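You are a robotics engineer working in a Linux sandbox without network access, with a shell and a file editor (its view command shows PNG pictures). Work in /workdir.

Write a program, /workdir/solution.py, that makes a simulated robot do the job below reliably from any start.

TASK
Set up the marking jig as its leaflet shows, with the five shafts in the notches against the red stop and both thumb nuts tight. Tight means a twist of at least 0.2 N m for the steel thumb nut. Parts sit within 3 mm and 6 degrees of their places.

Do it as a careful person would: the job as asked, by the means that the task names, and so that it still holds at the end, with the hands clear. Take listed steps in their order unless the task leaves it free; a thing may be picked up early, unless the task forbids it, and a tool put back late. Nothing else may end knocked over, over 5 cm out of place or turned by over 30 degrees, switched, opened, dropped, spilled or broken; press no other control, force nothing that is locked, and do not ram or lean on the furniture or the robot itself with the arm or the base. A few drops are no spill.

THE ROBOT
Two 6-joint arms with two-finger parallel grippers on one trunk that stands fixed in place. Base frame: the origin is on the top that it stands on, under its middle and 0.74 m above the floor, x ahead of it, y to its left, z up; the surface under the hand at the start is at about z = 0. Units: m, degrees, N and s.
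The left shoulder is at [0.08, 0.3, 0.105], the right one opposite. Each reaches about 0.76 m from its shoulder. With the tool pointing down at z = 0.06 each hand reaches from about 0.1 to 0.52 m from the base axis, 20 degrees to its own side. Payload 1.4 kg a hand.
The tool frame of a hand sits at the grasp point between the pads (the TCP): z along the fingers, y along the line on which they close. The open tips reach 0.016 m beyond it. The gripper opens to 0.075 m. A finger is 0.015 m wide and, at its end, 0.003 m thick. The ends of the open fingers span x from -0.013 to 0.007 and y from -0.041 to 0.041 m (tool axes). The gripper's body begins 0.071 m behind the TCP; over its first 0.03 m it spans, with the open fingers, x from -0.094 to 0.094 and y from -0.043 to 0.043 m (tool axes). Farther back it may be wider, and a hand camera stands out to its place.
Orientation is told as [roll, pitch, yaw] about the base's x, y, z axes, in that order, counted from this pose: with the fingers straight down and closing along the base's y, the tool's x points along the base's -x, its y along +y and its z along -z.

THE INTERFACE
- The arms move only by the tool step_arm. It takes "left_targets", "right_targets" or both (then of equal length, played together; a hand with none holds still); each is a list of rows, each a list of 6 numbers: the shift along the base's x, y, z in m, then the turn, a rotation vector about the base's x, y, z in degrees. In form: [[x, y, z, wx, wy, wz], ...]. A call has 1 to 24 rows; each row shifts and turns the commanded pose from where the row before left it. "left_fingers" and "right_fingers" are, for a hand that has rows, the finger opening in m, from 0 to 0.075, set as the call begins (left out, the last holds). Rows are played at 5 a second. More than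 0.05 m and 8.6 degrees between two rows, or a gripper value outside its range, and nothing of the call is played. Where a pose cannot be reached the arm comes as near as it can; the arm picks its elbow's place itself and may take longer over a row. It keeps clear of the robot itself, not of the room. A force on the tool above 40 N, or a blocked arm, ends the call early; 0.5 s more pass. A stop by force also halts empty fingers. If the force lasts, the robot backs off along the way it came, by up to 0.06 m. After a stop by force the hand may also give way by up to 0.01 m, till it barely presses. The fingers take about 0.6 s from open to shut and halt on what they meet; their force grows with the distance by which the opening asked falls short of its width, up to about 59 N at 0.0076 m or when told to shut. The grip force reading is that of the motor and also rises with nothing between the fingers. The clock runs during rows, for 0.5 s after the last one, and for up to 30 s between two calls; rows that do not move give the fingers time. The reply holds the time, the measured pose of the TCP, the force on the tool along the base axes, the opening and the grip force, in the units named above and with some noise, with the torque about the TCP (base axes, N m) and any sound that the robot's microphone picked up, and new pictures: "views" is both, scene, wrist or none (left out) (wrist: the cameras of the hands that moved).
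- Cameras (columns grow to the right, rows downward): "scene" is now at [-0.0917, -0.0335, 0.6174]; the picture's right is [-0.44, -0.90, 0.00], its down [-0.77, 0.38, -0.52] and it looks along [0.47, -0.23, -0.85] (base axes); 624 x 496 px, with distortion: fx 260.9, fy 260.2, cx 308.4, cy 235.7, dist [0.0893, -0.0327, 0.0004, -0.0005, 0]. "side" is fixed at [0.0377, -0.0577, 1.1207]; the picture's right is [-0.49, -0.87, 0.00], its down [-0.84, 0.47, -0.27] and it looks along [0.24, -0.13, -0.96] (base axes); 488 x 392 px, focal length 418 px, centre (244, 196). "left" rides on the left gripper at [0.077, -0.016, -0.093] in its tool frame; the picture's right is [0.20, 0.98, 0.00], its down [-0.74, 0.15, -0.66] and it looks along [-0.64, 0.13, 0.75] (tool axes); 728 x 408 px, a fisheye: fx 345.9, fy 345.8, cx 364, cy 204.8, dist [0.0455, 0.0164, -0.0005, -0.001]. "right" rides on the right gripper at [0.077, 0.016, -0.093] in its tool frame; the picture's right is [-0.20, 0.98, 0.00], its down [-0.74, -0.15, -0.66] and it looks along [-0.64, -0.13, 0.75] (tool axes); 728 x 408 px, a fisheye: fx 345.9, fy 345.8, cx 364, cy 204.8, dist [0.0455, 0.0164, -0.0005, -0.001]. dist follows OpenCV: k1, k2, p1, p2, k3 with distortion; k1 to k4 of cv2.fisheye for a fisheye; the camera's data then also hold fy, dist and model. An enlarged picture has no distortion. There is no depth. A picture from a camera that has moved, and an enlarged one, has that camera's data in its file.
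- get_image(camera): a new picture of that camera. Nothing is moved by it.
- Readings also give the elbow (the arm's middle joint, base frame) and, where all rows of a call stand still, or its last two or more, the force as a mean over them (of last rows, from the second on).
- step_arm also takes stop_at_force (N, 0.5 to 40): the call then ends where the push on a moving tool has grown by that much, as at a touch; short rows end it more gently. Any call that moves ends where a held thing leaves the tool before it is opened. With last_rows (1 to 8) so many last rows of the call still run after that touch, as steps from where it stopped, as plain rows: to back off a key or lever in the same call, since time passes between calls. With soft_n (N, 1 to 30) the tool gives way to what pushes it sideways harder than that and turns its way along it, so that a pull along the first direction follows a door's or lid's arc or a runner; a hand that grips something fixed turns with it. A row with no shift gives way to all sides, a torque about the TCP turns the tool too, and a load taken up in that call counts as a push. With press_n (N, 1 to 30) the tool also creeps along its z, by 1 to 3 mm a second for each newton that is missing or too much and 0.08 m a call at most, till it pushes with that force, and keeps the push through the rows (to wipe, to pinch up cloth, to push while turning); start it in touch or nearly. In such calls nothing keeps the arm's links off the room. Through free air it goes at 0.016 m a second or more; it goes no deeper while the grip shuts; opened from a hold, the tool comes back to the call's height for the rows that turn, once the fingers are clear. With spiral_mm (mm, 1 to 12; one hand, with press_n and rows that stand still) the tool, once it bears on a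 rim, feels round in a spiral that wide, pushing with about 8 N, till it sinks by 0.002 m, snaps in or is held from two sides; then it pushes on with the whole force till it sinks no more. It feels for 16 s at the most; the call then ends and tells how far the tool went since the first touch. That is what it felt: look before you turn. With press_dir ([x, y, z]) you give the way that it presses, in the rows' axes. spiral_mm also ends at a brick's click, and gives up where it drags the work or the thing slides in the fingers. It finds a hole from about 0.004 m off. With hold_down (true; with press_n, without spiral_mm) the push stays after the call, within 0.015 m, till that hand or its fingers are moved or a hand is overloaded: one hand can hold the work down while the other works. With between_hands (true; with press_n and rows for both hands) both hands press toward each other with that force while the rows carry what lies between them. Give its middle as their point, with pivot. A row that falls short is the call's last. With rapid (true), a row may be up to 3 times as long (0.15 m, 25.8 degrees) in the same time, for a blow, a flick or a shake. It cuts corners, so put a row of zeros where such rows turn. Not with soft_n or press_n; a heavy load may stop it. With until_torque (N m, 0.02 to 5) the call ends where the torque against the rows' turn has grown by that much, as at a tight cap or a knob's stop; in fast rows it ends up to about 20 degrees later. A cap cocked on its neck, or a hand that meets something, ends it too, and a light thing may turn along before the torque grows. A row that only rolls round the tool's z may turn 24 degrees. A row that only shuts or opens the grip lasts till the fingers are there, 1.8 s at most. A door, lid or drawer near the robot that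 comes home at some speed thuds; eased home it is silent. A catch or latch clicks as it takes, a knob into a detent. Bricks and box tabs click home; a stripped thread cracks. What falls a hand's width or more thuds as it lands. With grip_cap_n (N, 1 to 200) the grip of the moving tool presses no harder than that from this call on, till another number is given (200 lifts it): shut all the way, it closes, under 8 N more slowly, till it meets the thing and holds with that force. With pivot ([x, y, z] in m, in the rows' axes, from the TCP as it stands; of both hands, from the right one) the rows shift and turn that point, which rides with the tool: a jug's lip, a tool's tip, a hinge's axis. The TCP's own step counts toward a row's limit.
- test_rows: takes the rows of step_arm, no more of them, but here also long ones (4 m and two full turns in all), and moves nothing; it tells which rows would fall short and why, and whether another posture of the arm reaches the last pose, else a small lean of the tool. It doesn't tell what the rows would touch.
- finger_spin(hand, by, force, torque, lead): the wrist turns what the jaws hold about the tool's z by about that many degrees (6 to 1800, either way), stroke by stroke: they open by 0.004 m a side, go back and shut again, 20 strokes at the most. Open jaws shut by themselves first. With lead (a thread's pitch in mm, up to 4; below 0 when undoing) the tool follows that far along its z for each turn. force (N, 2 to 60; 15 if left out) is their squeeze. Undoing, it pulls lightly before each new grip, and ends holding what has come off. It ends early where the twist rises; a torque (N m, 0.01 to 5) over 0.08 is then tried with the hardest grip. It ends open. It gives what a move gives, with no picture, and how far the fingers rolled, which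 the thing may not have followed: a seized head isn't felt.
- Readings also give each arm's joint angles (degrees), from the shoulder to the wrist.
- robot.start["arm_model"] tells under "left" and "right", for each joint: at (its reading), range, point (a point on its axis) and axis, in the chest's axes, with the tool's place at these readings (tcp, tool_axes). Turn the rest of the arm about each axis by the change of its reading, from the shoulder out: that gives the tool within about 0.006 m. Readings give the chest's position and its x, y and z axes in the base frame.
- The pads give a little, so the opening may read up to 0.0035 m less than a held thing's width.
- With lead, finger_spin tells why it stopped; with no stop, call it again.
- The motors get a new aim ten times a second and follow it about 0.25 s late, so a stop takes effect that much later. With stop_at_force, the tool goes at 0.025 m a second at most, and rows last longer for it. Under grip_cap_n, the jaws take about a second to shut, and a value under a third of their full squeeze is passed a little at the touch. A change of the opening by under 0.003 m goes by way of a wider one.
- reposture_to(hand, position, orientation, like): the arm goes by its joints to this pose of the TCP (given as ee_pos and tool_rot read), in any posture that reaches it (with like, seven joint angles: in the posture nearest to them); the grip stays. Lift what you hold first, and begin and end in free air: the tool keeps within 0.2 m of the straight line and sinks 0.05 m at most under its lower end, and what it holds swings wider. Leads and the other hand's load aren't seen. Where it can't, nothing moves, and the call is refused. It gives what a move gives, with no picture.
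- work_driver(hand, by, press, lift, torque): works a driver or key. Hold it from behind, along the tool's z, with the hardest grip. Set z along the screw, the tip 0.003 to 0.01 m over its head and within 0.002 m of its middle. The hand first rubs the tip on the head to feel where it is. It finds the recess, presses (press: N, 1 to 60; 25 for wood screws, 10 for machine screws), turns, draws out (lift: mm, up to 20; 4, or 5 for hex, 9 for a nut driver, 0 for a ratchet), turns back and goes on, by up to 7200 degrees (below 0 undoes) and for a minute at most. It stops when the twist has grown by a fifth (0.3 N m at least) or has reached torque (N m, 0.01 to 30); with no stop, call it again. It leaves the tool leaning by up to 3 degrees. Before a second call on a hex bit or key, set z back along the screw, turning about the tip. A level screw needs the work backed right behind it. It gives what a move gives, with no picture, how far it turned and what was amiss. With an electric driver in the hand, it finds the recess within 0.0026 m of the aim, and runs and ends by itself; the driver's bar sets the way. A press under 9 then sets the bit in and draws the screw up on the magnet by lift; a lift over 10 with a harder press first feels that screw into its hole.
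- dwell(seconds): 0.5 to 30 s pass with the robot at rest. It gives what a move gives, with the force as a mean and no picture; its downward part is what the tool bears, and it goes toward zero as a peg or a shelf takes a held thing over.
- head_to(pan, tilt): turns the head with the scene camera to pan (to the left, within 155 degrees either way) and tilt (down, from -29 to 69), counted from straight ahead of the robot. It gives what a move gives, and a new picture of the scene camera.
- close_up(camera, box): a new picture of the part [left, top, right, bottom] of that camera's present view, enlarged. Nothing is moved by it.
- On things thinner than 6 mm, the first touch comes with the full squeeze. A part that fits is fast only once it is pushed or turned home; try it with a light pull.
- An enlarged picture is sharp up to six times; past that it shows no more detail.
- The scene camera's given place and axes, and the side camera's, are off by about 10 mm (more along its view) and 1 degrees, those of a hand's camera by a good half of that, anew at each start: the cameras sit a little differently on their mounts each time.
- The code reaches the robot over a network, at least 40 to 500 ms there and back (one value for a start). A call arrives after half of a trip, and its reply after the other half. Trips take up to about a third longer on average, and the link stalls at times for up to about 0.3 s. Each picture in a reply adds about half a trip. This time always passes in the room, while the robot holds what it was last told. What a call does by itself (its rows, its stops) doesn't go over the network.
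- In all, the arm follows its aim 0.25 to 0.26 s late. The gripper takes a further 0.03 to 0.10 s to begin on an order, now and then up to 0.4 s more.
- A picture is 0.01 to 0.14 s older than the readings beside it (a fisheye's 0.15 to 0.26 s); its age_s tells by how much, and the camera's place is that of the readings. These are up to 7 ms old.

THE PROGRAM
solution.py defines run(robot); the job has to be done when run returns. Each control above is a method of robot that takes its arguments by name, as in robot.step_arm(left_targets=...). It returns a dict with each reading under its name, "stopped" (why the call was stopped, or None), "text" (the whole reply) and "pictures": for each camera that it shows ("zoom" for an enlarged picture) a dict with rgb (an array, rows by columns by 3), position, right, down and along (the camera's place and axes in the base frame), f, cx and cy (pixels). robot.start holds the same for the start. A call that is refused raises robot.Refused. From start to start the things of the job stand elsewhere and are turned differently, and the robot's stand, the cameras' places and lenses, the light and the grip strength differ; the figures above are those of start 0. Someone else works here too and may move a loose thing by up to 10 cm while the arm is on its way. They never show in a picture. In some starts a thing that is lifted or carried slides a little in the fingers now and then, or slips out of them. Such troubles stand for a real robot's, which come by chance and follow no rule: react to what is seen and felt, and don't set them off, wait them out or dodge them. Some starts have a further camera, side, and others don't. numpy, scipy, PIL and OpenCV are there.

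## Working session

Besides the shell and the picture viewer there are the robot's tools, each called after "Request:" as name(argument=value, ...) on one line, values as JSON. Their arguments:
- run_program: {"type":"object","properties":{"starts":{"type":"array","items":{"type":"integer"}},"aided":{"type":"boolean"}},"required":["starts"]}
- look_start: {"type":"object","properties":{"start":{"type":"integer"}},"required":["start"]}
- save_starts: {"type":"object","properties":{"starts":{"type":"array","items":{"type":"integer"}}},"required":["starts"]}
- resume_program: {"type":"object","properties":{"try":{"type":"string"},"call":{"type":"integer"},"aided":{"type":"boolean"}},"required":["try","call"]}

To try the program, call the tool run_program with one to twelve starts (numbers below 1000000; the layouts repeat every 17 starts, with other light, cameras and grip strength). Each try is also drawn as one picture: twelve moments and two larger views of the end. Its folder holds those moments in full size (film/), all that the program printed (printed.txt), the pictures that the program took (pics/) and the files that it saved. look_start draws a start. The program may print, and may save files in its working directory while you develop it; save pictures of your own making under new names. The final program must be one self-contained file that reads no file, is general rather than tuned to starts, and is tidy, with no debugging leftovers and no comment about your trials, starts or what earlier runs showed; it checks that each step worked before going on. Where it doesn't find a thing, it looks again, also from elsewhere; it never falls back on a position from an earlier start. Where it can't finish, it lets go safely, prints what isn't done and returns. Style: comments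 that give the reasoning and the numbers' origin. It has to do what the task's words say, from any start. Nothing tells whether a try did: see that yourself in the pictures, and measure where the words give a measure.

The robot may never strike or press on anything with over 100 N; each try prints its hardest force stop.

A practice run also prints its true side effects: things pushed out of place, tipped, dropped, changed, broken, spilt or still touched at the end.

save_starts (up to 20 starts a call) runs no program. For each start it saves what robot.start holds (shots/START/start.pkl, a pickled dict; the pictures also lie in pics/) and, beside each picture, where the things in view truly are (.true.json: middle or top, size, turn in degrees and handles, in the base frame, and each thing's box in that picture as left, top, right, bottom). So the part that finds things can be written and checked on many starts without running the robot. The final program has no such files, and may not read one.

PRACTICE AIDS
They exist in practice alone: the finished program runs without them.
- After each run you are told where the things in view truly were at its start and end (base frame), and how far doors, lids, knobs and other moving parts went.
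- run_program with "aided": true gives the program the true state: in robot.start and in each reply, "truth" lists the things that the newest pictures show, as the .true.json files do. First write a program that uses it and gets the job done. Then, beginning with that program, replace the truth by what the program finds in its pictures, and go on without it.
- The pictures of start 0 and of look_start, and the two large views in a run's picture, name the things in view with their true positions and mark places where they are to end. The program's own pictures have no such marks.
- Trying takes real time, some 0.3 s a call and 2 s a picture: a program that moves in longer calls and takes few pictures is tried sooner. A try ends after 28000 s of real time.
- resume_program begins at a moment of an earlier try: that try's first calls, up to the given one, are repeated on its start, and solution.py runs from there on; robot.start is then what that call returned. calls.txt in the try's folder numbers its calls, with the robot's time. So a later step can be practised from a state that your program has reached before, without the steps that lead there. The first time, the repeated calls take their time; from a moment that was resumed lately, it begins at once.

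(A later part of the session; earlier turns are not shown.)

```bash
cd /workdir && cat src/g_rig.py src/j_move.py
```

```text
# ---------------------------------------------------------------------------
# The robot: its head and its two hands.
# ---------------------------------------------------------------------------

class Trouble(Exception):
    """A step did not go as it should."""


class Head(Carrier):
    def __init__(self, rig):
        # The task gives 10 mm, more along the view, and 1 degree.
        super().__init__(rig.belief, np.r_[np.array([10, 10, 20]) * MM, np.ones(3) * DEG])
        self.rig, self.read = rig, np.eye(4)

    def update(self):
        self.basis = carry_over(self.read[:3, :3], np.zeros(3))
        self.T = twisted(self.read, self.basis @ self.errors)

    def overview(self, pan):
        """The bench in ten pictures, each enlarged some four times."""
        whole = self.rig.call("head_to", pan=pan, tilt=60)["pictures"]["scene"]
        self.read = camera_pose(whole)
        self.update()
        # From 22 degrees above the line of sight (the leaflet) to 27 below (the mast's foot).
        rows = np.linspace(*whole["cy"] + whole["f"] * np.tan(np.array([-22, 27]) * DEG), 3)
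        columns = np.linspace(0, whole["rgb"].shape[1], 6)
        tiles = []
        for (top, bottom), (left, right) in itertools.product(*map(itertools.pairwise, (rows, columns))):
            box = [max(left - 8, 0), top - 6, min(right + 8, columns[-1]), bottom + 6]
            tiles.append(self.rig.close_up("scene", box))
        return Overview(tiles, self, inverse(self.read))


class Hand(Carrier):
    # The readings come from the motors, and the tool truly lies elsewhere. Pictures of fixed things
    # from many postures are met to 0.5 mm by errors of these sizes: the joints' offsets, their sag
    # under gravity, the place and tilt of the arm's base, and a rest that changes with the posture.
    SLACK = np.r_[np.full(3, 0.8 * MM), np.full(3, 0.15 * DEG)]
    SIGMAS = np.r_[np.array([0.6, 0.9, 0.6, 2.5, 1.6, 2.4, 0.2, 0.2, 0.3, 0.4]) * DEG,
                   np.array([9, 9, 4]) * MM, DEG, DEG, SLACK]
    LEVERS = np.array([0.4, 0.25, 0.1, 0.1])    # the usual levers of gravity, joints two to five
    LAG = 0.2 * DEG                             # friction stops a joint about this far short of its aim
    BOX = [114, 0, 614, 408]                    # the part of the fisheye's picture around the fingers

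    def __init__(self, rig, name, side):
        super().__init__(rig.belief, self.SIGMAS)
        self.rig, self.name, self.arm = rig, name, Arm(side)
        self.q = self.stand = self.width = None
        self.lag = np.zeros(6)        # how far each joint is behind its aim
        self.nominal = None           # the camera's pose in the tool's frame, as given ...
        self.mount = None             # ... and as it truly is
        self.held = None

    def take(self, reply):
        R = Rotation.from_euler("xyz", reply[self.name + "_tool_rot"], degrees=True).as_matrix()
        self.width = reply[self.name + "_grip_width"]
        self.arrive(pose(reply[self.name + "_ee_pos"], R) @ DOWN)

    def arrive(self, read):
        q = self.arm.joints(read)
        if self.q is not None:
            self.forget(1 - np.exp(-np.linalg.norm(q - self.q) / (30 * DEG)), self.SLACK)
            # The farther a joint went, the surer it is to trail by the usual amount.
            moved = q - self.q
            sure = np.minimum(np.abs(moved) / (2 * DEG), 1)
            self.lag = (1 - sure) * (self.lag - moved).clip(-2 * self.LAG, 2 * self.LAG) + sure * self.LAG * np.sign(moved)
        self.q = q
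        self.update()

    def update(self):
        base = pose(self.arm.base)
        self.stand = twisted(base, np.r_[self.errors[10:15], 0]) @ inverse(base)
        self.T, joints = self.tool(self.q), self.arm.jacobian(self.q + self.errors[:6])
        tilts = carry_over(np.eye(3), self.T[:3, 3] - self.arm.base)[:, :5]
        self.basis = np.c_[joints, joints[:, 1:5] * self.loads(self.q), tilts, np.eye(6)]

    def loads(self, q):
        return -self.arm.jacobian(q)[2, 1:5] / self.LEVERS

    def tool(self, q):
        """Where the tool truly is when the joints read q."""
        bent = q + self.errors[:6] + np.r_[0, self.errors[6:10] * self.loads(q), 0]
        return twisted(self.stand @ self.arm.tool(bent), self.errors[15:])

    def posture(self, T):
        """About what the joints read with the tool truly at T, or at each of a stack."""
        return self.arm.joints(inverse(self.stand) @ T) - self.errors[:6]

    def aim(self, T):
        """Just what the joints read with the tool truly at T."""
        q = rough = self.posture(T)
        for _ in range(3):
            q = q + rough - self.posture(self.tool(q))
        return q

    def leeway(self, T):
        """How far each joint is from an end of its range, as it reads and as it truly stands."""
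        q = np.array([self.posture(T), self.arm.joints(T)])
        return np.minimum(q - LOWEST, HIGHEST - q).min(0)

    @property
    def solids(self):
        return [Solid(fingers_shape(round(self.width / MM)), self.T), Solid(SHAPES["palm"], self.T)]

    @property
    def trunk(self):
        """What stands on the bench of this arm, and its upper arm."""
        turret, upper = self.stand @ np.array(self.arm.links(self.q)[:2])
        return [Solid(SHAPES["foot"], self.stand @ pose(self.arm.base)),
                Solid(SHAPES["turret"], turret), Solid(SHAPES["upper arm"], upper)]

    def rows(self, path, pace=1.0):
        """The rows that lead the readings from here through the postures of path.

        A row goes 40 mm and 7 degrees at most, times pace. A joint that is to move is
        given its lag on top, so that it moves as far as it should.
        """
        postures = [self.q]
        for q in path:
            start = postures[-1]
            probes = self.arm.tool(np.linspace(start, q, 9))
            steps = np.array([twist_to(a, b) for a, b in itertools.pairwise(probes)]).reshape(8, 2, 3)
            count = 8 * (np.linalg.norm(steps, axis=2) / [40 * MM, 7 * DEG]).max() / pace
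            postures += list(np.linspace(start, q, int(count) + 2)[1:])
        aims, lead = [self.q + self.lag], self.lag
        for a, b in itertools.pairwise(postures):
            lead = lead + (self.LAG * np.sign(b - a) - lead) * np.minimum(np.abs(b - a) / (0.15 * DEG), 1)
            aims.append(b + lead)
        self.lag = aims[-1] - self.q
        return [(twist_to(a, b) / [1, 1, 1, DEG, DEG, DEG]).tolist()
                for a, b in itertools.pairwise(self.arm.tool(np.array(aims)))]

    def line(self, T):
        """The postures on the straight way to the true pose T."""
        start = self.arm.tool(self.q)
        twist = twist_to(start, self.arm.tool(self.aim(T)))
        count = int(max(np.linalg.norm(twist[:3]) / (12 * MM), np.linalg.norm(twist[3:]) / (6 * DEG))) + 1
        return [self.arm.joints(twisted(start, twist * (k + 1) / count)) for k in range(count)]

    def play(self, rows, opening=None, **options):
        return self.rig.play({self: rows}, opening, **options)

    def slide(self, T, pace=1.0, **options):
        """Straight to T. The last row lets the arm come to rest."""
        return self.play(self.rows(self.line(T), pace) + [STILL], **options)

    def settle(self, T, within):
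        """Straight to T, and on until the readings agree. A degree counts as 1.5 mm."""
        for _ in range(3):
            off = twist_to(self.T, T)
            if max(np.linalg.norm(off[:3]), np.linalg.norm(off[3:]) / DEG * 1.5 * MM) < within:
                return
            self.slide(T)

    def grip(self, opening, **options):
        return self.play([STILL] * 3, opening, **options)

    def picture(self):
        picture = self.rig.close_up(self.name, self.BOX)
        if self.nominal is None:
            self.nominal = self.mount = inverse(self.arm.tool(self.q)) @ camera_pose(picture)
        self.arrive(camera_pose(picture) @ inverse(self.nominal))
        return picture

    def view(self):
        return View(self.picture(), self, self.mount)

    def calibrate(self):
        """Finds how the camera truly sits, from the outline of the fingers at two openings."""
        # The task gives a good half of 10 mm and 1 degree, more along the view.
        fingers, doubt = np.eye(4), spread((5.5, 4.5, 6.5), 0.4)
        for opening in (WIDE, 0.04):
            self.grip(opening)
            view = View(self.picture(), Solid(None, np.eye(4)), self.nominal)
            seen = view.locate(fingers_shape(round(self.width / MM, 1)), fingers, doubt, [])
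            if seen.support < 0.7:
                return False
            fingers, doubt = seen.T, seen.doubt
        self.mount = inverse(fingers) @ self.nominal
        return True


STILL = [0.0] * 6
WIDE = 0.075


class Rig:
    def __init__(self, robot):
        self.robot, self.belief = robot, Belief()
        self.head, self.hands = Head(self), [Hand(self, "left", 1), Hand(self, "right", -1)]
        for hand in self.hands:
            hand.take(robot.start)

    def call(self, control, **arguments):
        reply = getattr(self.robot, control)(**arguments)
        for hand in self.hands:
            hand.take(reply)
        return reply

    def close_up(self, camera, box):
        return self.robot.close_up(camera=camera, box=[round(edge) for edge in box])["pictures"]["zoom"]

    def play(self, rows, opening=None, **options):
        """Plays each hand's rows, 24 to a call. A stop that was not asked for is Trouble."""
        count, reply = max(map(len, rows.values())), None
        for first in range(0, count, 24):
            arguments = dict(options)
            for hand, own in rows.items():
                arguments[hand.name + "_targets"] = (own + [STILL] * (count - len(own)))[first:first + 24]
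                if opening is not None:
                    arguments[hand.name + "_fingers"] = float(np.clip(opening, 0, WIDE))
            reply = self.call("step_arm", **arguments)
            if reply["stopped"]:
                if not options:
                    raise Trouble(f"the move was stopped: {reply['stopped']}")
                break
        return reply


# ---------------------------------------------------------------------------
# Getting about. One arm works at a time; the other is folded up out of the
# head's view.
# ---------------------------------------------------------------------------

FOLDED = np.array([0, -54, 102, 22, 0, 0]) * DEG
DRAWN_IN = np.array([0, -20, 110, 60, 0, 0]) * DEG    # the hand near its shoulder, a quarter of a metre up


def raised(hand, T, rise):
    """The posture with the tool rise over T. Higher up, the wrist's range makes it lean outward."""
    out = unit((T[:3, 3] - hand.arm.base) * [1, 1, 0])
    for lean in np.arange(0, 80, 2) * DEG:
        leaning = twisted(T, np.r_[rise * Z - 0.03 * lean * out, lean * np.cross(out, Z)])
        if hand.leeway(leaning)[:4].min() > -2 * DEG:
            break
    return hand.aim(leaning).clip(LOWEST - 3 * DEG, HIGHEST + [0, 0, 0, 3 * DEG, 0, DEG])


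def plumb(hand, T, low, high):
    """The postures on the way from low over T to high over it."""
    return [raised(hand, T, rise) for rise in np.linspace(low, high, int(abs(high - low) / 0.025) + 2)]


class Pilot:
    def __init__(self, bench):
        self.bench, self.rig = bench, bench.rig

    @staticmethod
    def outline(hand):
        """Points all over the hand and what it holds, in the tool's frame."""
        points = hand_points(10 * int(hand.width / MM / 10 + 1))
        return np.vstack([points, apply(hand.held.local, hand.held.shape.skin(6 * MM))]) if hand.held else points

    def clear(self, hand, path, terrain):
        """Whether the hand stays off all things on this path. Till it has seen the bench it keeps farther off."""
        doubt = hand.motion(hand.T[:3, 3])[:3]
        margin = 12 if np.trace(doubt @ self.rig.belief.P @ doubt.T) < (12 * MM) ** 2 else 25
        postures = np.vstack([np.linspace(a, b, int(np.abs(b - a).max() / (2 * DEG)) + 2)
                              for a, b in itertools.pairwise(path)])
        tools = hand.stand @ hand.arm.tool(postures + hand.errors[:6])
        return terrain.room(apply(tools, self.outline(hand)), margin).min() > margin * MM

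    def climb(self, hand, T, height):
        """How far the tool must rise from T for its lowest point to be at height."""
        return max(height - apply(T, self.outline(hand))[:, 2].min(), 0)

    def travel(self, hand, T, rise, opening=None):
        """Up, across at the lowest height that is clear, and down to rise over T."""
        self.fold(*[other for other in self.rig.hands if other is not hand])
        if self.folded(hand):
            hand.play(hand.rows([DRAWN_IN]), opening)
        terrain = self.bench.terrain()
        for height in np.arange(0.04, 0.2, 0.02):
            up = plumb(hand, hand.T, 0, self.climb(hand, hand.T, height))
            down = plumb(hand, T, max(self.climb(hand, T, height), rise), rise)
            if self.clear(hand, [up[-1], down[0]], terrain):
                break
        else:
            up += [np.r_[q[0], DRAWN_IN[1:5], q[5]] for q in (up[-1], down[0])]
        hand.play(hand.rows(up[1:] + down) + [STILL], opening)

    @staticmethod
    def folded(hand):
        return np.abs(hand.q - FOLDED)[1:].max() < 12 * DEG

    def fold(self, *hands):
        rows, terrain = {}, self.bench.terrain()
        for hand in hands:
            if not self.folded(hand):
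                for height in np.arange(0.06, 0.2, 0.02):
                    up = plumb(hand, hand.T, 0, self.climb(hand, hand.T, height))
                    inward = [np.r_[up[-1][0], DRAWN_IN[1:5], up[-1][5]], DRAWN_IN]
                    if self.clear(hand, up[-1:] + inward, terrain):
                        break
                rows[hand] = hand.rows(up[1:] + inward + [FOLDED])
        if rows:
            self.rig.play(rows)
```

```bash
cd /workdir && cat src/h_bench.py
```

```text
# ---------------------------------------------------------------------------
# The bench: what lies on it, and where there is room.
# ---------------------------------------------------------------------------

def disc(radius):
    return cv2.getStructuringElement(cv2.MORPH_ELLIPSE, (2 * radius + 1,) * 2)


class Terrain:
    """The heights over the bench in mm, one cell to the mm; 255 stands for a wall."""
    CORNER, SIZE = np.array([-0.25, -0.95]), np.array([1050, 1750])

    def __init__(self, solids, ground=None):
        self.maps = {0: np.zeros(self.SIZE, np.uint8) if ground is None else ground.copy()}
        for solid in solids:
            for planes, corners in zip(solid.shape.planes, solid.shape.corners):
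                self.paint(planes @ inverse(solid.T), *self.cells(apply(solid.T, corners)))

    def cells(self, points):
        return [((points[..., k] - self.CORNER[k]) / MM + 0.5).clip(0, self.SIZE[k] - 1).astype(np.int32)
                for k in (0, 1)]

    def paint(self, planes, i, j):
        window = np.s_[i.min():i.max() + 1, j.min():j.max() + 1]
        x, y = (index * MM + corner for index, corner in zip(np.ogrid[window], self.CORNER))
        top, bottom = np.inf, -np.inf
        for a, b, c, d in np.unique(planes, axis=0):
            z = -(a * x + b * y + d) / (c if abs(c) > 1e-9 else 1e-9)
            top, bottom = (np.minimum(top, z), bottom) if c > -1e-9 else (top, np.maximum(bottom, z))
        height = np.where(top > bottom, np.rint(top / MM), 0).clip(0, 255).astype(np.uint8)
        self.maps[0][window] = np.maximum(self.maps[0][window], height)

    def room(self, points, margin=0):
        """How high points are over all that lies within margin (mm) of them; a margin below 0 forgives."""
        if margin not in self.maps:
            self.maps[margin] = (cv2.dilate if margin > 0 else cv2.erode)(self.maps[0], disc(abs(margin)))
        heights = self.maps[margin][tuple(self.cells(points))]
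        return np.where(heights == 255, -1, points[..., 2] - heights * MM)

    def bears(self, shape, T):
        """Whether a thing can rest at T: what it touches has to lie all around under its middle."""
        points = apply(T, shape.skin(4 * MM))
        touching = (points[self.room(points, 2) < 2.5 * MM, :2] - T[:2, 3]) / MM
        if not len(touching):
            return False
        return cv2.pointPolygonTest(cv2.convexHull(touching.astype(np.float32)), (0, 0), True) > -4


class Kind(NamedTuple):
    count: int
    colour: str
    turn: int             # degrees about the vertical after which its outline is the same again
    attitudes: tuple      # the ways it may lie: turns about its x and y in degrees, and what they cost


UPRIGHT = ((0, 0, 0),)
KINDS = {    # in the order of the search: large things first, since small ones may lie on them
    "plate": Kind(1, "dark", 180, UPRIGHT),
    "board": Kind(1, "pale", 180, UPRIGHT),
    "rack": Kind(1, "pale", 180, UPRIGHT),
    "leaflet": Kind(2, "pale", 360, UPRIGHT),
    "bar": Kind(1, "brass", 180, UPRIGHT),
    "stop": Kind(1, "red", 180, ((0, 0, 0), (90, 0, 0.03))),
    "rail": Kind(2, "steel", 180, ((0, 0, 0), (90, 0, 0.03), (-90, 0, 0.03))),
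    "shaft": Kind(5, "steel", 180, ((0, 90, 0), (0, 78, 0.04), (0, 102, 0.04))),
    "sleeve": Kind(2, "brass", 180, ((0, 0, 0), (0, 90, 0.02))),
    "nut": Kind(2, "steel", 360, ((0, 0, 0), (0, 180, 0), (0, 28, 0.05), (0, 56, 0.02), (0, 90, 0.02),
                                 (0, 122, 0.05), (0, 150, 0.05))),
    "dowel": Kind(2, "steel", 180, ((0, 0, 0), (0, 90, 0.02))),
}
FIXTURES = ("plate", "board", "rack", "leaflet")
RODS = ("shaft", "sleeve", "nut", "dowel")
SOCKETS = {    # where things are kept: 10 mm deep in holes, over pegs, in the rack's notches
    ("plate", "dowel"): [pose(np.array([x, y, 21]) * MM) for x, y in HOLES],
    ("board", "dowel"): [pose(np.array([x, y, 21]) * MM) for x, y in BOARD_HOLES],
    ("board", "nut"): [pose(np.array([x, y, 23.5]) * MM) for x, y in BOARD_HOLES + [(0, -28), (0, 28)]],
    ("board", "sleeve"): [pose(np.array([x, y, 29.5]) * MM) for x, y in BOARD_HOLES + [(0, -28), (0, 28)]],
    ("rack", "shaft"): [pose(np.array([x, 0, 20]) * MM) @ turned(0, np.pi / 2) for x in NOTCHES],
}
MAST = Solid(SHAPES["mast"], pose())


@functools.cache
def attitudes(kind):
    """The costs and poses in which kind may lie on the bench. From one to the next, its ends move by 4 mm."""
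    found, turn_range = [], KINDS[kind].turn * DEG
    for roll, pitch, cost in KINDS[kind].attitudes:
        attitude = turned(1, pitch * DEG) @ turned(0, roll * DEG)
        corners = apply(attitude, SHAPES[kind].hull)
        attitude[2, 3] = 0 if kind in FIXTURES else -corners[:, 2].min()
        count = int(turn_range * np.linalg.norm(corners[:, :2], axis=1).max() / (4 * MM))
        headings = np.linspace(0, turn_range, count, endpoint=False)
        if kind in RODS and pitch % 180 == 0:
            headings = [0]
        elif kind == "leaflet":    # it faces its reader
            headings = headings[np.cos(headings) > 0.97]
        found += [(cost, turned(2, heading) @ attitude) for heading in headings]
    return found


class Bench:
    def __init__(self, rig):
        self.rig, self.belief = rig, rig.belief
        self.things = []
        self.mistakes = []    # kinds and places of what a near look did not bear out
        self.clutter = np.zeros(Terrain.SIZE, np.uint8)    # the heights of all that has no model

    def all(self, *kinds):
        return [thing for thing in self.things if thing.kind in kinds]

    @property
    def robot(self):
        return [MAST] + [solid for hand in self.rig.hands for solid in hand.trunk + hand.solids]

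    def but(self, *bodies):
        """All that can hide something, but for these."""
        robot = [solid for hand in self.rig.hands for solid in hand.solids + hand.trunk[1:]]
        return [thing for thing in self.things if thing not in bodies] + robot

    def terrain(self, *without):
        standing = [thing for thing in self.things if thing not in without and thing.parent not in self.rig.hands]
        return Terrain(standing + [MAST] + [hand.trunk[1] for hand in self.rig.hands], self.clutter)

    def add(self, body, doubt):
        self.things.append(body)
        self.belief.enrol(body, doubt)

    def remove(self, body):
        self.things.remove(body)
        self.belief.drop(body)

    def sight(self, view, body, need=0.6):
        """Looks for body near its place. If the picture bears it out, the belief learns from that."""
        doubt = self.belief.between(body, view.carrier)
        seen = view.locate(body.shape, body.T, doubt, self.but(body))
        if seen.support >= need:
            self.belief.learn(body, view.carrier, twist_to(body.T, seen.T), doubt, seen.doubt)
        return seen

    def sketches(self, view, kind, strange):
        """Slides drawings of kind over the pixels of its colour. Returns scores, costs and poses."""
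        shape, spec, maps = SHAPES[kind], KINDS[kind], view.edge_maps(4)
        coloured = cv2.dilate(view.colours[spec.colour].astype(np.uint8), disc(4))
        coloured &= 1 - cv2.erode(view.shadow(self.all(kind) + self.robot), disc(8))
        if kind != "leaflet":    # a small thing can lean against the foot of a wall or a leaflet
            coloured &= 1 - cv2.erode(view.colours["vast"] | view.shadow(self.all("leaflet")), np.ones((81, 81)))
        # Other things lie on a fixture, and the sides of steel mirror the bench.
        filled = coloured | view.colours["other"] & (kind in FIXTURES) | ~view.covered & (kind == "leaflet")
        pixels = np.argwhere(coloured[::4, ::4])[:, ::-1] * 4
        patches = pixels // 228 @ [1, 1000]    # within 16 cm a drawing hardly changes
        found = []
        for patch, (cost, attitude) in itertools.product(np.unique(patches), attitudes(kind)):
            spots = pixels[patches == patch]
            middle = spots.mean(0, keepdims=True)
            T = pose(view.ground(middle, attitude[2, 3])[0], attitude[:3, :3])
            core = view.project(apply(T, shape.core))[0] - middle
            spots = spots[view.read(filled, spots + core[:, None]).mean(0) > (0.8 if kind in FIXTURES else 0.5)]
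            if len(spots):
                _, drawing, normals = view.ballot(shape, T, [], 60)
                if not len(drawing):
                    continue
                scores = view.score(maps, drawing + (spots - middle)[:, None], normals) - cost
                # Print is full of edges too, but has no bare bench around it.
                corners = cv2.convexHull((drawing - middle).astype(np.float32))[:, 0]
                scores -= 0.4 * view.read(strange, spots + (corners + 14 * unit(corners))[:, None]).mean(0)
                best = np.argsort(-scores)[:12]
                found += zip(scores[best], itertools.repeat(cost), view.ground(spots[best], T[2, 3]),
                             itertools.repeat(T[:3, :3]))
        return [(cost, pose(*where)) for _, cost, *where in sorted(found, key=lambda sketch: -sketch[0])[:3000]]

    def guesses(self, view, kind, terrain, strange):
        """Distinct poses in which a thing of this kind may lie, each with its cost and its covariance."""
        taken, guesses, apart = [], [], (25 if kind in FIXTURES else 9) * MM
        for cost, T in self.sketches(view, kind, strange):
            near = [other for other in taken if np.linalg.norm(other[:3, 3] - T[:3, 3]) < apart]
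            if len(near) > 2 or any(np.trace(other[:3, :3].T @ T[:3, :3]) > 2.97 for other in near):
                continue
            taken.append(T)
            for rested in [T] if kind in FIXTURES else self.rests(view, kind, T, terrain):
                if cost > 0.03:    # it leans on something
                    doubt = spread((50, 50, 4), 8)
                else:
                    doubt = spread((50, 50, 1 if rested[2, 3] > T[2, 3] else 0.5),
                                   (3, 3, 5) if kind in RODS else (0.4, 0.4, 3))
                guesses.append((cost, rested, doubt))
                if kind == "plate":
                    guesses.append((cost, rested @ turned(2, np.pi), doubt))
            if len(taken) >= (6 if kind in FIXTURES else 12) * KINDS[kind].count:
                break
        for holder in self.things:
            for T in SOCKETS.get((holder.kind, kind), []):
                guesses.append((-0.12 if kind == "dowel" else -0.03, holder.T @ T, spread((1.5, 1, 0.5), 1)))
        return guesses

    def rests(self, view, kind, T, terrain):
        """The poses on the line of sight to T at which a thing comes to lie on what is there already."""
        rise = (view.T[:3, 3] - T[:3, 3]) / (view.T[2, 3] - T[2, 3])
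        poses = shifted(np.tile(T, (45, 1, 1)), np.arange(45)[:, None] * MM * rise)
        free = terrain.room(apply(poses, SHAPES[kind].skin(4 * MM)), -2).min(1) > -0.5 * MM
        return poses[free & np.r_[True, ~free[:-1]]]

    def fit(self, view, kind, T, doubt):
        """The Sighting of a thing that an overview's drawing has put at T."""
        body = Body(kind, T)
        self.add(body, doubt)
        doubt, others = self.belief.between(body, view.carrier), self.but(body)
        self.remove(body)
        starts = [T]
        if kind in FIXTURES:    # it lies within 4 mm of that line of sight, but the camera's height is unsure
            sight = np.r_[unit(T[:3, 3] - view.T[:3, 3]), 0, 0, 0]
            across = (np.diag([1, 1, 1, 0, 0, 0]) - np.outer(sight, sight)) / (4 * MM) ** 2
            starts = view.search(body.shape, T, np.linalg.inv(np.linalg.inv(doubt) + across), others)[0]
        return max((view.refine(body.shape, start, T, doubt, others, 5) for start in starts),
                   key=lambda seen: seen.merit)

    def discover(self, view, kind):
        """Adds the things of this kind that are still unknown, as far as the overview shows them."""
        shape, terrain, known, fits = SHAPES[kind], self.terrain(), len(self.all(kind)), []
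        strange = view.colours["other"] & ~self.explained(view, 3)
        for cost, T, doubt in self.guesses(view, kind, terrain, strange):
            seen = self.fit(view, kind, T, doubt)
            covers = view.shadow([Solid(shape, seen.T)])
            if seen.support < 0.3 or kind != "leaflet" and view.covered[covers > 0].mean() < 0.9:
                continue
            # A look-alike within some other thing borrows known edges, or has more of that thing around it.
            fresh = view.score(view.edge_maps(4), *view.ballot(shape, seen.T, self.but(), 60)[1:])
            x, y, w, h = cv2.boundingRect(covers)
            window = np.s_[max(y - 9, 0):y + h + 9, max(x - 9, 0):x + w + 9]
            around = cv2.dilate(covers[window], disc(8)) > cv2.dilate(covers[window], disc(4))
            cost += 0.5 * strange[window][around].mean()
            cost += 0.15 * (1 - seen.count / len(view.samples(shape, seen.T, [])[0]))    # for what is hidden
            cost += 0.2 * any(kind == named and np.linalg.norm(place - seen.T[:3, 3]) < 12 * MM
                              for named, place in self.mistakes)
            if kind not in FIXTURES and not terrain.bears(shape, seen.T):
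                cost += 0.15
            fits.append(((seen.merit + fresh) / 2 - cost, seen, T, doubt, covers > 0))
            if DEBUG: DEBUG.append((kind, fits[-1][0], seen, fresh, strange[window][around].mean(), cost))
        for score, seen, T, doubt, covers in sorted(fits, key=lambda fit: -fit[0]):
            twin = view.shadow(self.all(kind))[covers].mean() > 0.35
            if DEBUG and not twin: DEBUG[0](kind, score)
            if score > 0.45 and not twin and len(self.all(kind)) < KINDS[kind].count:
                body = Body(kind, T)
                self.add(body, doubt)
                before = self.belief.between(body, view.carrier)
                seen = view.refine(shape, seen.T, T, before, self.but(body), 2)
                self.belief.learn(body, view.carrier, twist_to(T, seen.T), before, seen.doubt)
                view.erase(*view.samples(shape, body.T, self.but(body))[1:3])
        if known < len(self.all(kind)) < KINDS[kind].count:    # those just found may have crowded out the rest
            self.discover(view, kind)

    def explained(self, view, rim):
        """The pixels within rim of a known thing, or within 20 mm of the robot, which is known less well."""
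        robot = cv2.dilate(view.shadow(self.robot), np.ones((57, 57)))
        return (cv2.dilate(view.shadow(self.things), disc(rim)) | robot) > 0

    def survey(self, view, kinds=KINDS):
        """Checks what is known against an overview, and seeks in it what is missing."""
        for kind in kinds:
            gone = []
            for thing in self.all(kind):
                if thing.parent not in self.rig.hands:
                    # What sits on the plate is partly hidden, and was seen from near when it was set.
                    need = 0.25 if thing.parent else 0.5
                    seen = self.sight(view, thing, max(need, 0.5))
                    if seen.support < need and seen.count > 30:
                        gone.append(thing)
                        self.remove(thing)
            riders = [thing for thing in self.things if thing.parent in gone]
            self.things = [thing for thing in self.things if thing not in riders]
            if len(self.all(kind)) < KINDS[kind].count:
                self.discover(view, kind)
            for rider in riders:
                if self.all(kind):
                    rider.parent = self.all(kind)[0]
                    self.things.append(rider)
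                else:
                    self.belief.drop(rider)

    def chart(self, view):
        """Maps all that is not bench and has no model, as high as it could be and still look like this."""
        other = cv2.dilate(view.colours["other"].astype(np.uint8), disc(3)) | ~view.covered
        strange = (view.colours["other"] & ~self.explained(view, 6)).astype(np.uint8)
        strange = cv2.morphologyEx(strange, cv2.MORPH_OPEN, disc(3))
        cells = np.moveaxis(np.indices((*Terrain.SIZE // 5, 1)), 0, -1)[:, :, 0]
        points = (5 * cells + [2, 2, 0]) * MM + [*Terrain.CORNER, 0]
        heights, standing = np.zeros(cells.shape[:2], np.uint8), None
        for z in range(0, 260, 10):
            pixels = view.project(points + z * MM * Z)[0]
            if z <= 20:    # the sides of a low steel thing do not show, only its top
                heights[view.read(strange, pixels) > 0] = 35
            standing = view.read(strange, pixels) if z == 0 else standing & view.read(other, pixels)
            heights[standing > 0] = min(max(z + 10, 35), 255)
        self.clutter = cv2.dilate(np.kron(heights, np.ones((5, 5), np.uint8)), disc(4))
DEBUG = None
```

```bash
cd /workdir && cat src/i_plan.py src/k_job.py
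```

```text
# ---------------------------------------------------------------------------
# Planning: which hand takes a part, how, and whether it has to be put down on
# the way, to turn it over or to pass it to the other hand.
# ---------------------------------------------------------------------------

class Grip(NamedTuple):
    width: float     # mm
    spots: list      # the point of the part (x, z) that is held, the point of the pad (x, z) on it, the cost


DEEP, TIP = (-1, 8), (1, 12)
GRIPS = {
    "dowel": Grip(8, [((0, 10), DEEP, 0), ((0, 12), TIP, 0.4), ((0, 10), (1, 13.5), 1)]),
    "sleeve": Grip(18, [((0, 7), DEEP, 0), ((0, 5), (-1, 9.5), 0.1), ((0, 7), TIP, 0.5)]),
    "nut": Grip(26, [((0, 4), (0, 9), 0), ((0, 3), (0, 11.5), 0.3), ((0, 2), (3, 11.5), 0.5),
                     ((0, 2), (-2, 12), 0.5)]),
    "shaft": Grip(12, [((0, along), (1, depth), (along / 30) ** 2 + 0.2 * (depth - 11.5))
                       for along in (0, 12, 24, 36) for depth in (11.5, 13)]),
    # A long part that is held off its middle tries to turn in the pads.
    "stop": Grip(15, [((along, 3), DEEP, (along / 25) ** 2) for along in (0, -15, 15, -30, 30)]),
    "rail": Grip(16, [((along, height), DEEP, (along / 25) ** 2 + 0.1 * (height + 0.5))
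                      for along in (0, -16, 16, -32, 32) for height in (-0.5, 2.5)]),
    "bar": Grip(20, [((along, height), (1, 11.5), (along / 25) ** 2 + 0.3 * height)
                     for along in (0, -15, 15, -30, 30) for height in (0, 2)]),
}
GAP = 5    # mm between a pad and the part, as the fingers come and go


@functools.cache
def holds(kind):
    """The tool's poses in a part's frame, their costs, and the turns that leave the part as it is."""
    poses, costs = [], []
    for angle, ((x, z), (u, w), cost) in itertools.product(np.arange(-180, 180, 7.5), GRIPS[kind].spots):
        poses.append(pose((x * MM, 0, z * MM)) @ turned(1, angle * DEG) @ DOWN @ pose((-u * MM, 0, -w * MM)))
        costs.append(cost)
    turns = turned(2, np.arange(0, 360, 15 if kind in RODS else 180) * DEG)
    if kind not in ("nut", "rail"):
        turns = np.concatenate([turns, turns @ turned(0, np.pi)])
    return np.array(poses), np.array(costs), turns


@functools.cache
def hand_points(opening):
    return np.vstack([fingers_shape(opening).skin(5 * MM), SHAPES["palm"].skin(16 * MM),
                      SHAPES["camera"].skin(16 * MM)])


def levelled(kind, T):
    """A rod is the same after any turn about its axis: this turns its y level."""
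    return T @ turned(2, np.arctan2(T[2, 1], T[2, 0])) if kind in RODS else T


class Leg(NamedTuple):
    cost: float
    hand: Hand
    part: Body
    grip: np.ndarray      # the tool's pose in the part's frame
    goal: np.ndarray      # the part's pose when it is let go
    last: bool            # whether that is its seat


class Planner:
    LEG = 2.0    # what one more leg costs, where a lean of 40 degrees costs 1

    def __init__(self, bench, part):
        self.bench, self.part, self.kind, self.hands = bench, part, part.kind, bench.rig.hands
        self.terrain = bench.terrain(part)

    def rate(self, hand, tools, rise):
        """The cost of each pose of the tool; it must be reached from rise above."""
        costs, width = np.full(len(tools), np.inf), GRIPS[self.kind].width
        # The fingers come straight down, so they must close nearly level.
        some = np.flatnonzero((tools[:, 2, 2] < -np.cos(46 * DEG)) & (np.abs(tools[:, 2, 1]) < np.sin(18 * DEG)))
        q = hand.posture(tools[some])
        leeway = np.minimum(hand.leeway(tools[some]), hand.leeway(shifted(tools[some], rise * Z))).min(1)
        costs[some] = ((np.arccos(-tools[some, 2, 2].clip(-1, 1)) / (40 * DEG)) ** 2 + 8 * tools[some, 2, 1] ** 2
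                       + 0.6 * np.maximum(1 - leeway / (8 * DEG), 0) ** 2 + 0.05 * q[:, 5] ** 2)
        costs[some[leeway < 0]] = np.inf
        corners = np.vstack([fingers_shape(width).hull, SHAPES["palm"].hull, SHAPES["camera"].hull])
        some = np.flatnonzero(costs < np.inf)
        costs[some[self.terrain.room(apply(tools[some], corners), 2).min(1) < 0.9 * MM]] = np.inf
        some = np.flatnonzero(costs < np.inf)
        points = apply(tools[some], hand_points(width + 2 * GAP))
        for margin, cost in ((12, 0.2), (6, 0.8), (2, np.inf)):
            tight = self.terrain.room(points, margin).min(1) < 0.9 * MM
            some, points = some[tight], points[tight]
            costs[some] += cost
        return costs

    def options(self, T, rise):
        """For each hand and hold, the least cost of holding the part at T, and the tool's pose for that."""
        poses, _, turns = holds(self.kind)
        tools = levelled(self.kind, T) @ turns[:, None] @ poses
        costs = np.array([self.rate(hand, tools.reshape(-1, 4, 4), rise).reshape(tools.shape[:2])
                          for hand in self.hands])
        return costs.min(1), tools[costs.argmin(1), np.arange(len(poses))]

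    def stations(self):
        """Free places on the bench: the pose in which the part is let go, and that in which it ends."""
        free = cv2.distanceTransform((self.bench.terrain().maps[0] == 0).astype(np.uint8), cv2.DIST_L2, 5)
        spots = np.array([(x, y, 0) for x in np.arange(0.1, 0.5, 0.01) for y in np.arange(-0.55, 0.5, 0.01)])
        radii = np.array([np.linalg.norm(spots - hand.arm.base, axis=1) for hand in self.hands])
        awkward = np.maximum(np.abs(radii - 0.33) - 0.1, 0)
        room = np.minimum(free[tuple(self.terrain.cells(spots))] * MM, 0.07)
        chosen = []
        for merit in (room - awkward.max(0), room - awkward[0], room - awkward[1]) * 2:
            for spot in chosen:
                merit = np.where(np.linalg.norm(spots - spot, axis=1) < 0.06, -1, merit)
            chosen.append(spots[merit.argmax()])
        shape = self.part.shape
        for spot, (tilt, ends) in itertools.product(chosen, RESTS.get(self.kind, [(0, 0)])):
            round_ = self.kind in RODS and tilt % 180 == 0
            for heading in [0] if round_ else range(0, 360 if self.kind == "nut" else 180, 30):
                pair = [turned(2, heading * DEG) @ turned(1, angle * DEG) for angle in (tilt, ends)]
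                pair = [shifted(T, spot - apply(T, shape.hull)[:, 2].min() * Z) for T in pair]
                if self.terrain.room(apply(pair[0], shape.skin(6 * MM)), 12).min() > -MM:
                    yield pair

    def leg(self, picks, drops, onward, last):
        """The best first leg to one of drops, from where it costs onward to the end."""
        totals = picks[0] + holds(self.kind)[1] + np.array([costs for costs, _ in drops]) + onward[:, None, None]
        drop, side, hold = np.unravel_index(totals.argmin(), totals.shape)
        grip = inverse(self.part.T) @ picks[1][side, hold]
        return Leg(totals.min(), self.hands[side], self.part, grip, drops[drop][1][side, hold] @ inverse(grip), last)

    def picks(self):
        return self.options(self.part.T, 25 * MM)

    def direct(self, seat, rise):
        return self.leg(self.picks, [self.options(seat, rise)], np.zeros(1), True)

    def roundabout(self, seat, rise):
        """The first leg of the cheapest way over up to three stations; with no seat, of the way to any."""
        stations = list(self.stations()) if self.picks[0].min() < np.inf else []
        if not stations:
            return Leg(np.inf, None, self.part, None, None, False)
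        drops = [self.options(T, 15 * MM) for T, _ in stations]
        onward = np.zeros(len(stations))
        if seat is not None:
            again = np.array([drop[0] if np.allclose(T, ends) else self.options(ends, 25 * MM)[0]
                              for drop, (T, ends) in zip(drops, stations)]) + holds(self.kind)[1] + self.LEG
            between = np.array([(again + costs).min((1, 2)) for costs, _ in drops]).T
            onward = (again + self.options(seat, rise)[0]).min((1, 2))
            for _ in range(2):
                onward = np.minimum(onward, (between + onward).min(1))
        return self.leg(self.picks, drops, onward, False)


# The tilts at which a rod may be let go, and at which it then ends. A nut's centre of mass lies 2.5 mm
# off its middle, toward the head: it rights itself from 32 degrees and stays on its rim from 73 to 118.
RESTS = {"dowel": [(0, 0), (90, 90)], "sleeve": [(0, 0), (90, 90)], "shaft": [(90, 90)],
         "nut": [(0, 0), (18, 0), (104, 90), (180, 180)]}


class Seat(NamedTuple):
    kind: str
    T: np.ndarray     # in the plate's frame
    travel: float     # how far the part goes straight down after it first meets the jig


def seats(kind, places, height, travel, attitude=np.eye(4)):
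    return [Seat(kind, pose(np.array([x, y, height]) * MM) @ attitude, travel * MM) for x, y in places]


STEPS = [    # the leaflet's steps 2 to 8; step 1, the plate, is in place
    seats("dowel", HOLES, 21, 10),
    seats("stop", [(0, 53)], 28, 24),
    seats("rail", [(0, y) for y in PIN_ROWS], 25, 13),
    seats("sleeve", STUDS, 29.5, 52),
    seats("shaft", [(x, -4.5) for x in NOTCHES], 37.5, 6, turned(0, np.pi / 2)),
    seats("bar", [(0, -5)], 51, 21),
    seats("nut", STUDS, 73.5, 2),
]


# ---------------------------------------------------------------------------
# The job.
# ---------------------------------------------------------------------------

def ends(kind, T):
    """The corners of a part at T; of a rod, which may turn about its axis, the two ends of that."""
    return apply(T, SHAPES[kind].hull * ([0, 0, 1] if kind in RODS else 1))


def misfit(body, T):
    return np.linalg.norm(ends(body.kind, body.T) - ends(body.kind, T), axis=1).max()


class Job:
    ATTEMPTS = 9    # for one seat; passing a part on or turning it over takes up to three

    def __init__(self, robot):
        self.rig = Rig(robot)
        self.belief, self.bench = self.rig.belief, Bench(self.rig)
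        self.pilot = Pilot(self.bench)

    @property
    def plate(self):
        return self.bench.all("plate")[0]

    # -- looking --

    def begin(self):
        self.pilot.fold(*self.rig.hands)
        for hand in self.rig.hands:
            if not hand.calibrate():
                raise Trouble("a hand camera does not see its fingers")
        self.survey()

    def survey(self):
        self.pilot.fold(*self.rig.hands)
        view = self.rig.head.overview(0)
        self.bench.survey(view)
        self.bench.chart(view)

    def look(self, hand, target=None):
        """One picture by the hand's camera. Raises Trouble if target, or what is held, is not borne out."""
        view, bench = hand.view(), self.bench
        if hand.held:
            self.feel(hand)
            for slip in (1, 5):    # it may have slid or turned between the pads
                self.belief.loosen(hand.held, slip ** 2 * spread((0.3, 0.05, 0.6), (0.2, 1, 0.2)))
                if bench.sight(view, hand.held, 0.5).support >= 0.5:
                    break
        # Large things come first: they fix the camera, so that no look-alike passes for a small one.
        near = [thing for thing in bench.things if thing is not hand.held and thing.kind != "leaflet"
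                and np.linalg.norm(thing.at - hand.T[:3, 3]) < 0.17 + thing.shape.reach]
        counts = {thing: view.samples(thing.shape, thing.T, bench.but(thing))[3].sum() for thing in near}
        near.sort(key=counts.get, reverse=True)
        for thing in near[:3]:
            if thing is not target and counts[thing] > 12:
                bench.sight(view, thing, 0.62)
        if target and bench.sight(view, target, 0.45).support < 0.45:
            raise Trouble(f"the {target.kind} is not where it was")

    def feel(self, hand):
        """The pads give by up to 3.5 mm."""
        if not -4.5 < hand.width / MM - GRIPS[hand.held.kind].width < 2.5:
            raise Trouble(f"the fingers are {hand.width / MM:.0f} mm apart on the {hand.held.kind}")

    # -- taking and setting down --

    def pick(self, leg):
        hand, part = leg.hand, leg.part
        opening = (GRIPS[part.kind].width + 2 * GAP) * MM
        self.pilot.travel(hand, part.T @ leg.grip, 0.08, opening)
        self.belief.loosen(part, spread((1.5, 1.5, 0.1), 1))
        self.look(hand, part)
        hand.play(hand.rows([raised(hand, part.T @ leg.grip, 25 * MM)]) + [STILL])
        self.belief.loosen(part, spread((1, 1, 0.1), 0.7))
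        self.look(hand, part)
        hand.settle(shifted(part.T @ leg.grip, 25 * MM * Z), 3 * MM)
        hand.settle(part.T @ leg.grip, 1.5 * MM)
        hand.grip(0)
        self.belief.rehang(part, hand, spread((0.3, 1.2, 0.3), (1.5, 1, 1), hand.T[:3, :3]))
        hand.held = part
        self.feel(hand)
        hand.settle(shifted(hand.T, 25 * MM * Z), 4 * MM)
        hand.forget(1, 1.5 * hand.SLACK)
        self.look(hand)

    def hover(self, hand, goal, rise):
        """Brings the held part over goal(). Friction leaves it about 1 mm off, by chance, so it takes tries."""
        part = hand.held
        for tolerance in (None, 2, None, 0.8, 0.8, 1, 1, 1.3, 1.3, 1.6):
            if tolerance is None:
                self.look(hand, self.plate)
                continue
            off = ends(part.kind, part.T) - ends(part.kind, shifted(goal(), rise * Z))
            if np.linalg.norm(off * [1, 1, 0.4], axis=1).max() > tolerance * MM:
                hand.slide(shifted(goal(), rise * Z) @ inverse(part.local))

    @staticmethod
    def lower(hand, depth):
        hand.slide(shifted(hand.T, -depth * Z), 0.25)

    @staticmethod
    def press(hand, force, **options):
        hand.play([STILL] * 4, press_n=force, press_dir=[0, 0, -1], **options)

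    def insert(self, leg, seat):
        hand, part, plate = leg.hand, leg.part, self.plate
        local = inverse(plate.T) @ leg.goal
        slide = 3 * MM * (part.kind == "shaft")

        def goal():
            return plate.T @ shifted(local, -slide * Y)

        def height():
            return part.at[2] - goal()[2, 3]

        self.pilot.travel(hand, goal() @ inverse(part.local), seat.travel + 0.025)
        for _ in range(3):
            self.hover(hand, goal, seat.travel + 4 * MM)
            self.lower(hand, min(height() + 2 * MM, 13 * MM))
            if not slide and height() > seat.travel - 4 * MM:
                self.press(hand, 6)
            if not slide and height() > seat.travel - 4 * MM:
                self.press(hand, 10, spiral_mm=4)
            if slide or height() < seat.travel - 4 * MM:
                if height() > 2 * MM:
                    self.lower(hand, height())
                self.press(hand, 5)
                if slide:
                    hand.slide(shifted(hand.T, (slide + 3 * MM) * plate.T[:3, 1]), 0.25)
                self.look(hand, plate)
                if height() < 3 * MM:
                    return
            hand.settle(shifted(hand.T, (seat.travel + 8 * MM - height()) * Z), 3 * MM)
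        raise Trouble(f"the {part.kind} does not go home")

    def set_down(self, leg):
        hand, part = leg.hand, leg.part
        self.pilot.travel(hand, leg.goal @ inverse(part.local), 0.04)
        self.look(hand)
        hand.settle(shifted(leg.goal, 8 * MM * Z) @ inverse(part.local), MM)
        self.lower(hand, 10 * MM)

    def release(self, hand, parent):
        part, hand.held = hand.held, None
        self.belief.rehang(part, parent, spread(0.7, 1))
        hand.grip((GRIPS[part.kind].width + 2 * GAP) * MM)
        hand.forget(1, 1.5 * hand.SLACK)
        hand.play(hand.rows(plumb(hand, hand.T, 0, 35 * MM)[1:], 0.6) + [STILL])
        self.look(hand, part)

    # -- the order of things --

    def occupant(self, seat):
        """The part that sits in seat, within the task's 3 mm."""
        for part in self.bench.all(seat.kind):
            if min(misfit(part, self.plate.T @ seat.T @ T) for T in holds(seat.kind)[2]) < 3 * MM:
                return part
        return None

    def plan(self, seat):
        seated = [self.occupant(other) for step in STEPS for other in step]
        planners = [Planner(self.bench, part) for part in self.bench.all(seat.kind) if part not in seated]
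        if not planners:
            raise Trouble(f"no {seat.kind} is in sight")
        T, rise = self.plate.T @ seat.T, seat.travel + 8 * MM
        legs = [planner.direct(T, rise) for planner in planners]
        if min(leg.cost for leg in legs) > 4:
            legs += [planner.roundabout(T, rise) for planner in planners]
        leg = min(legs, key=lambda leg: leg.cost)
        if leg.cost == np.inf:
            raise Trouble(f"no hand can get at a {seat.kind}")
        return leg

    def carry_out(self, leg, seat):
        self.pick(leg)
        if leg.last:
            self.insert(leg, seat)
            self.release(leg.hand, self.plate)
        else:
            self.set_down(leg)
            self.release(leg.hand, None)

    def fill(self, seat):
        for _ in range(self.ATTEMPTS):
            if self.occupant(seat):
                return
            self.carry_out(self.plan(seat), seat)
```

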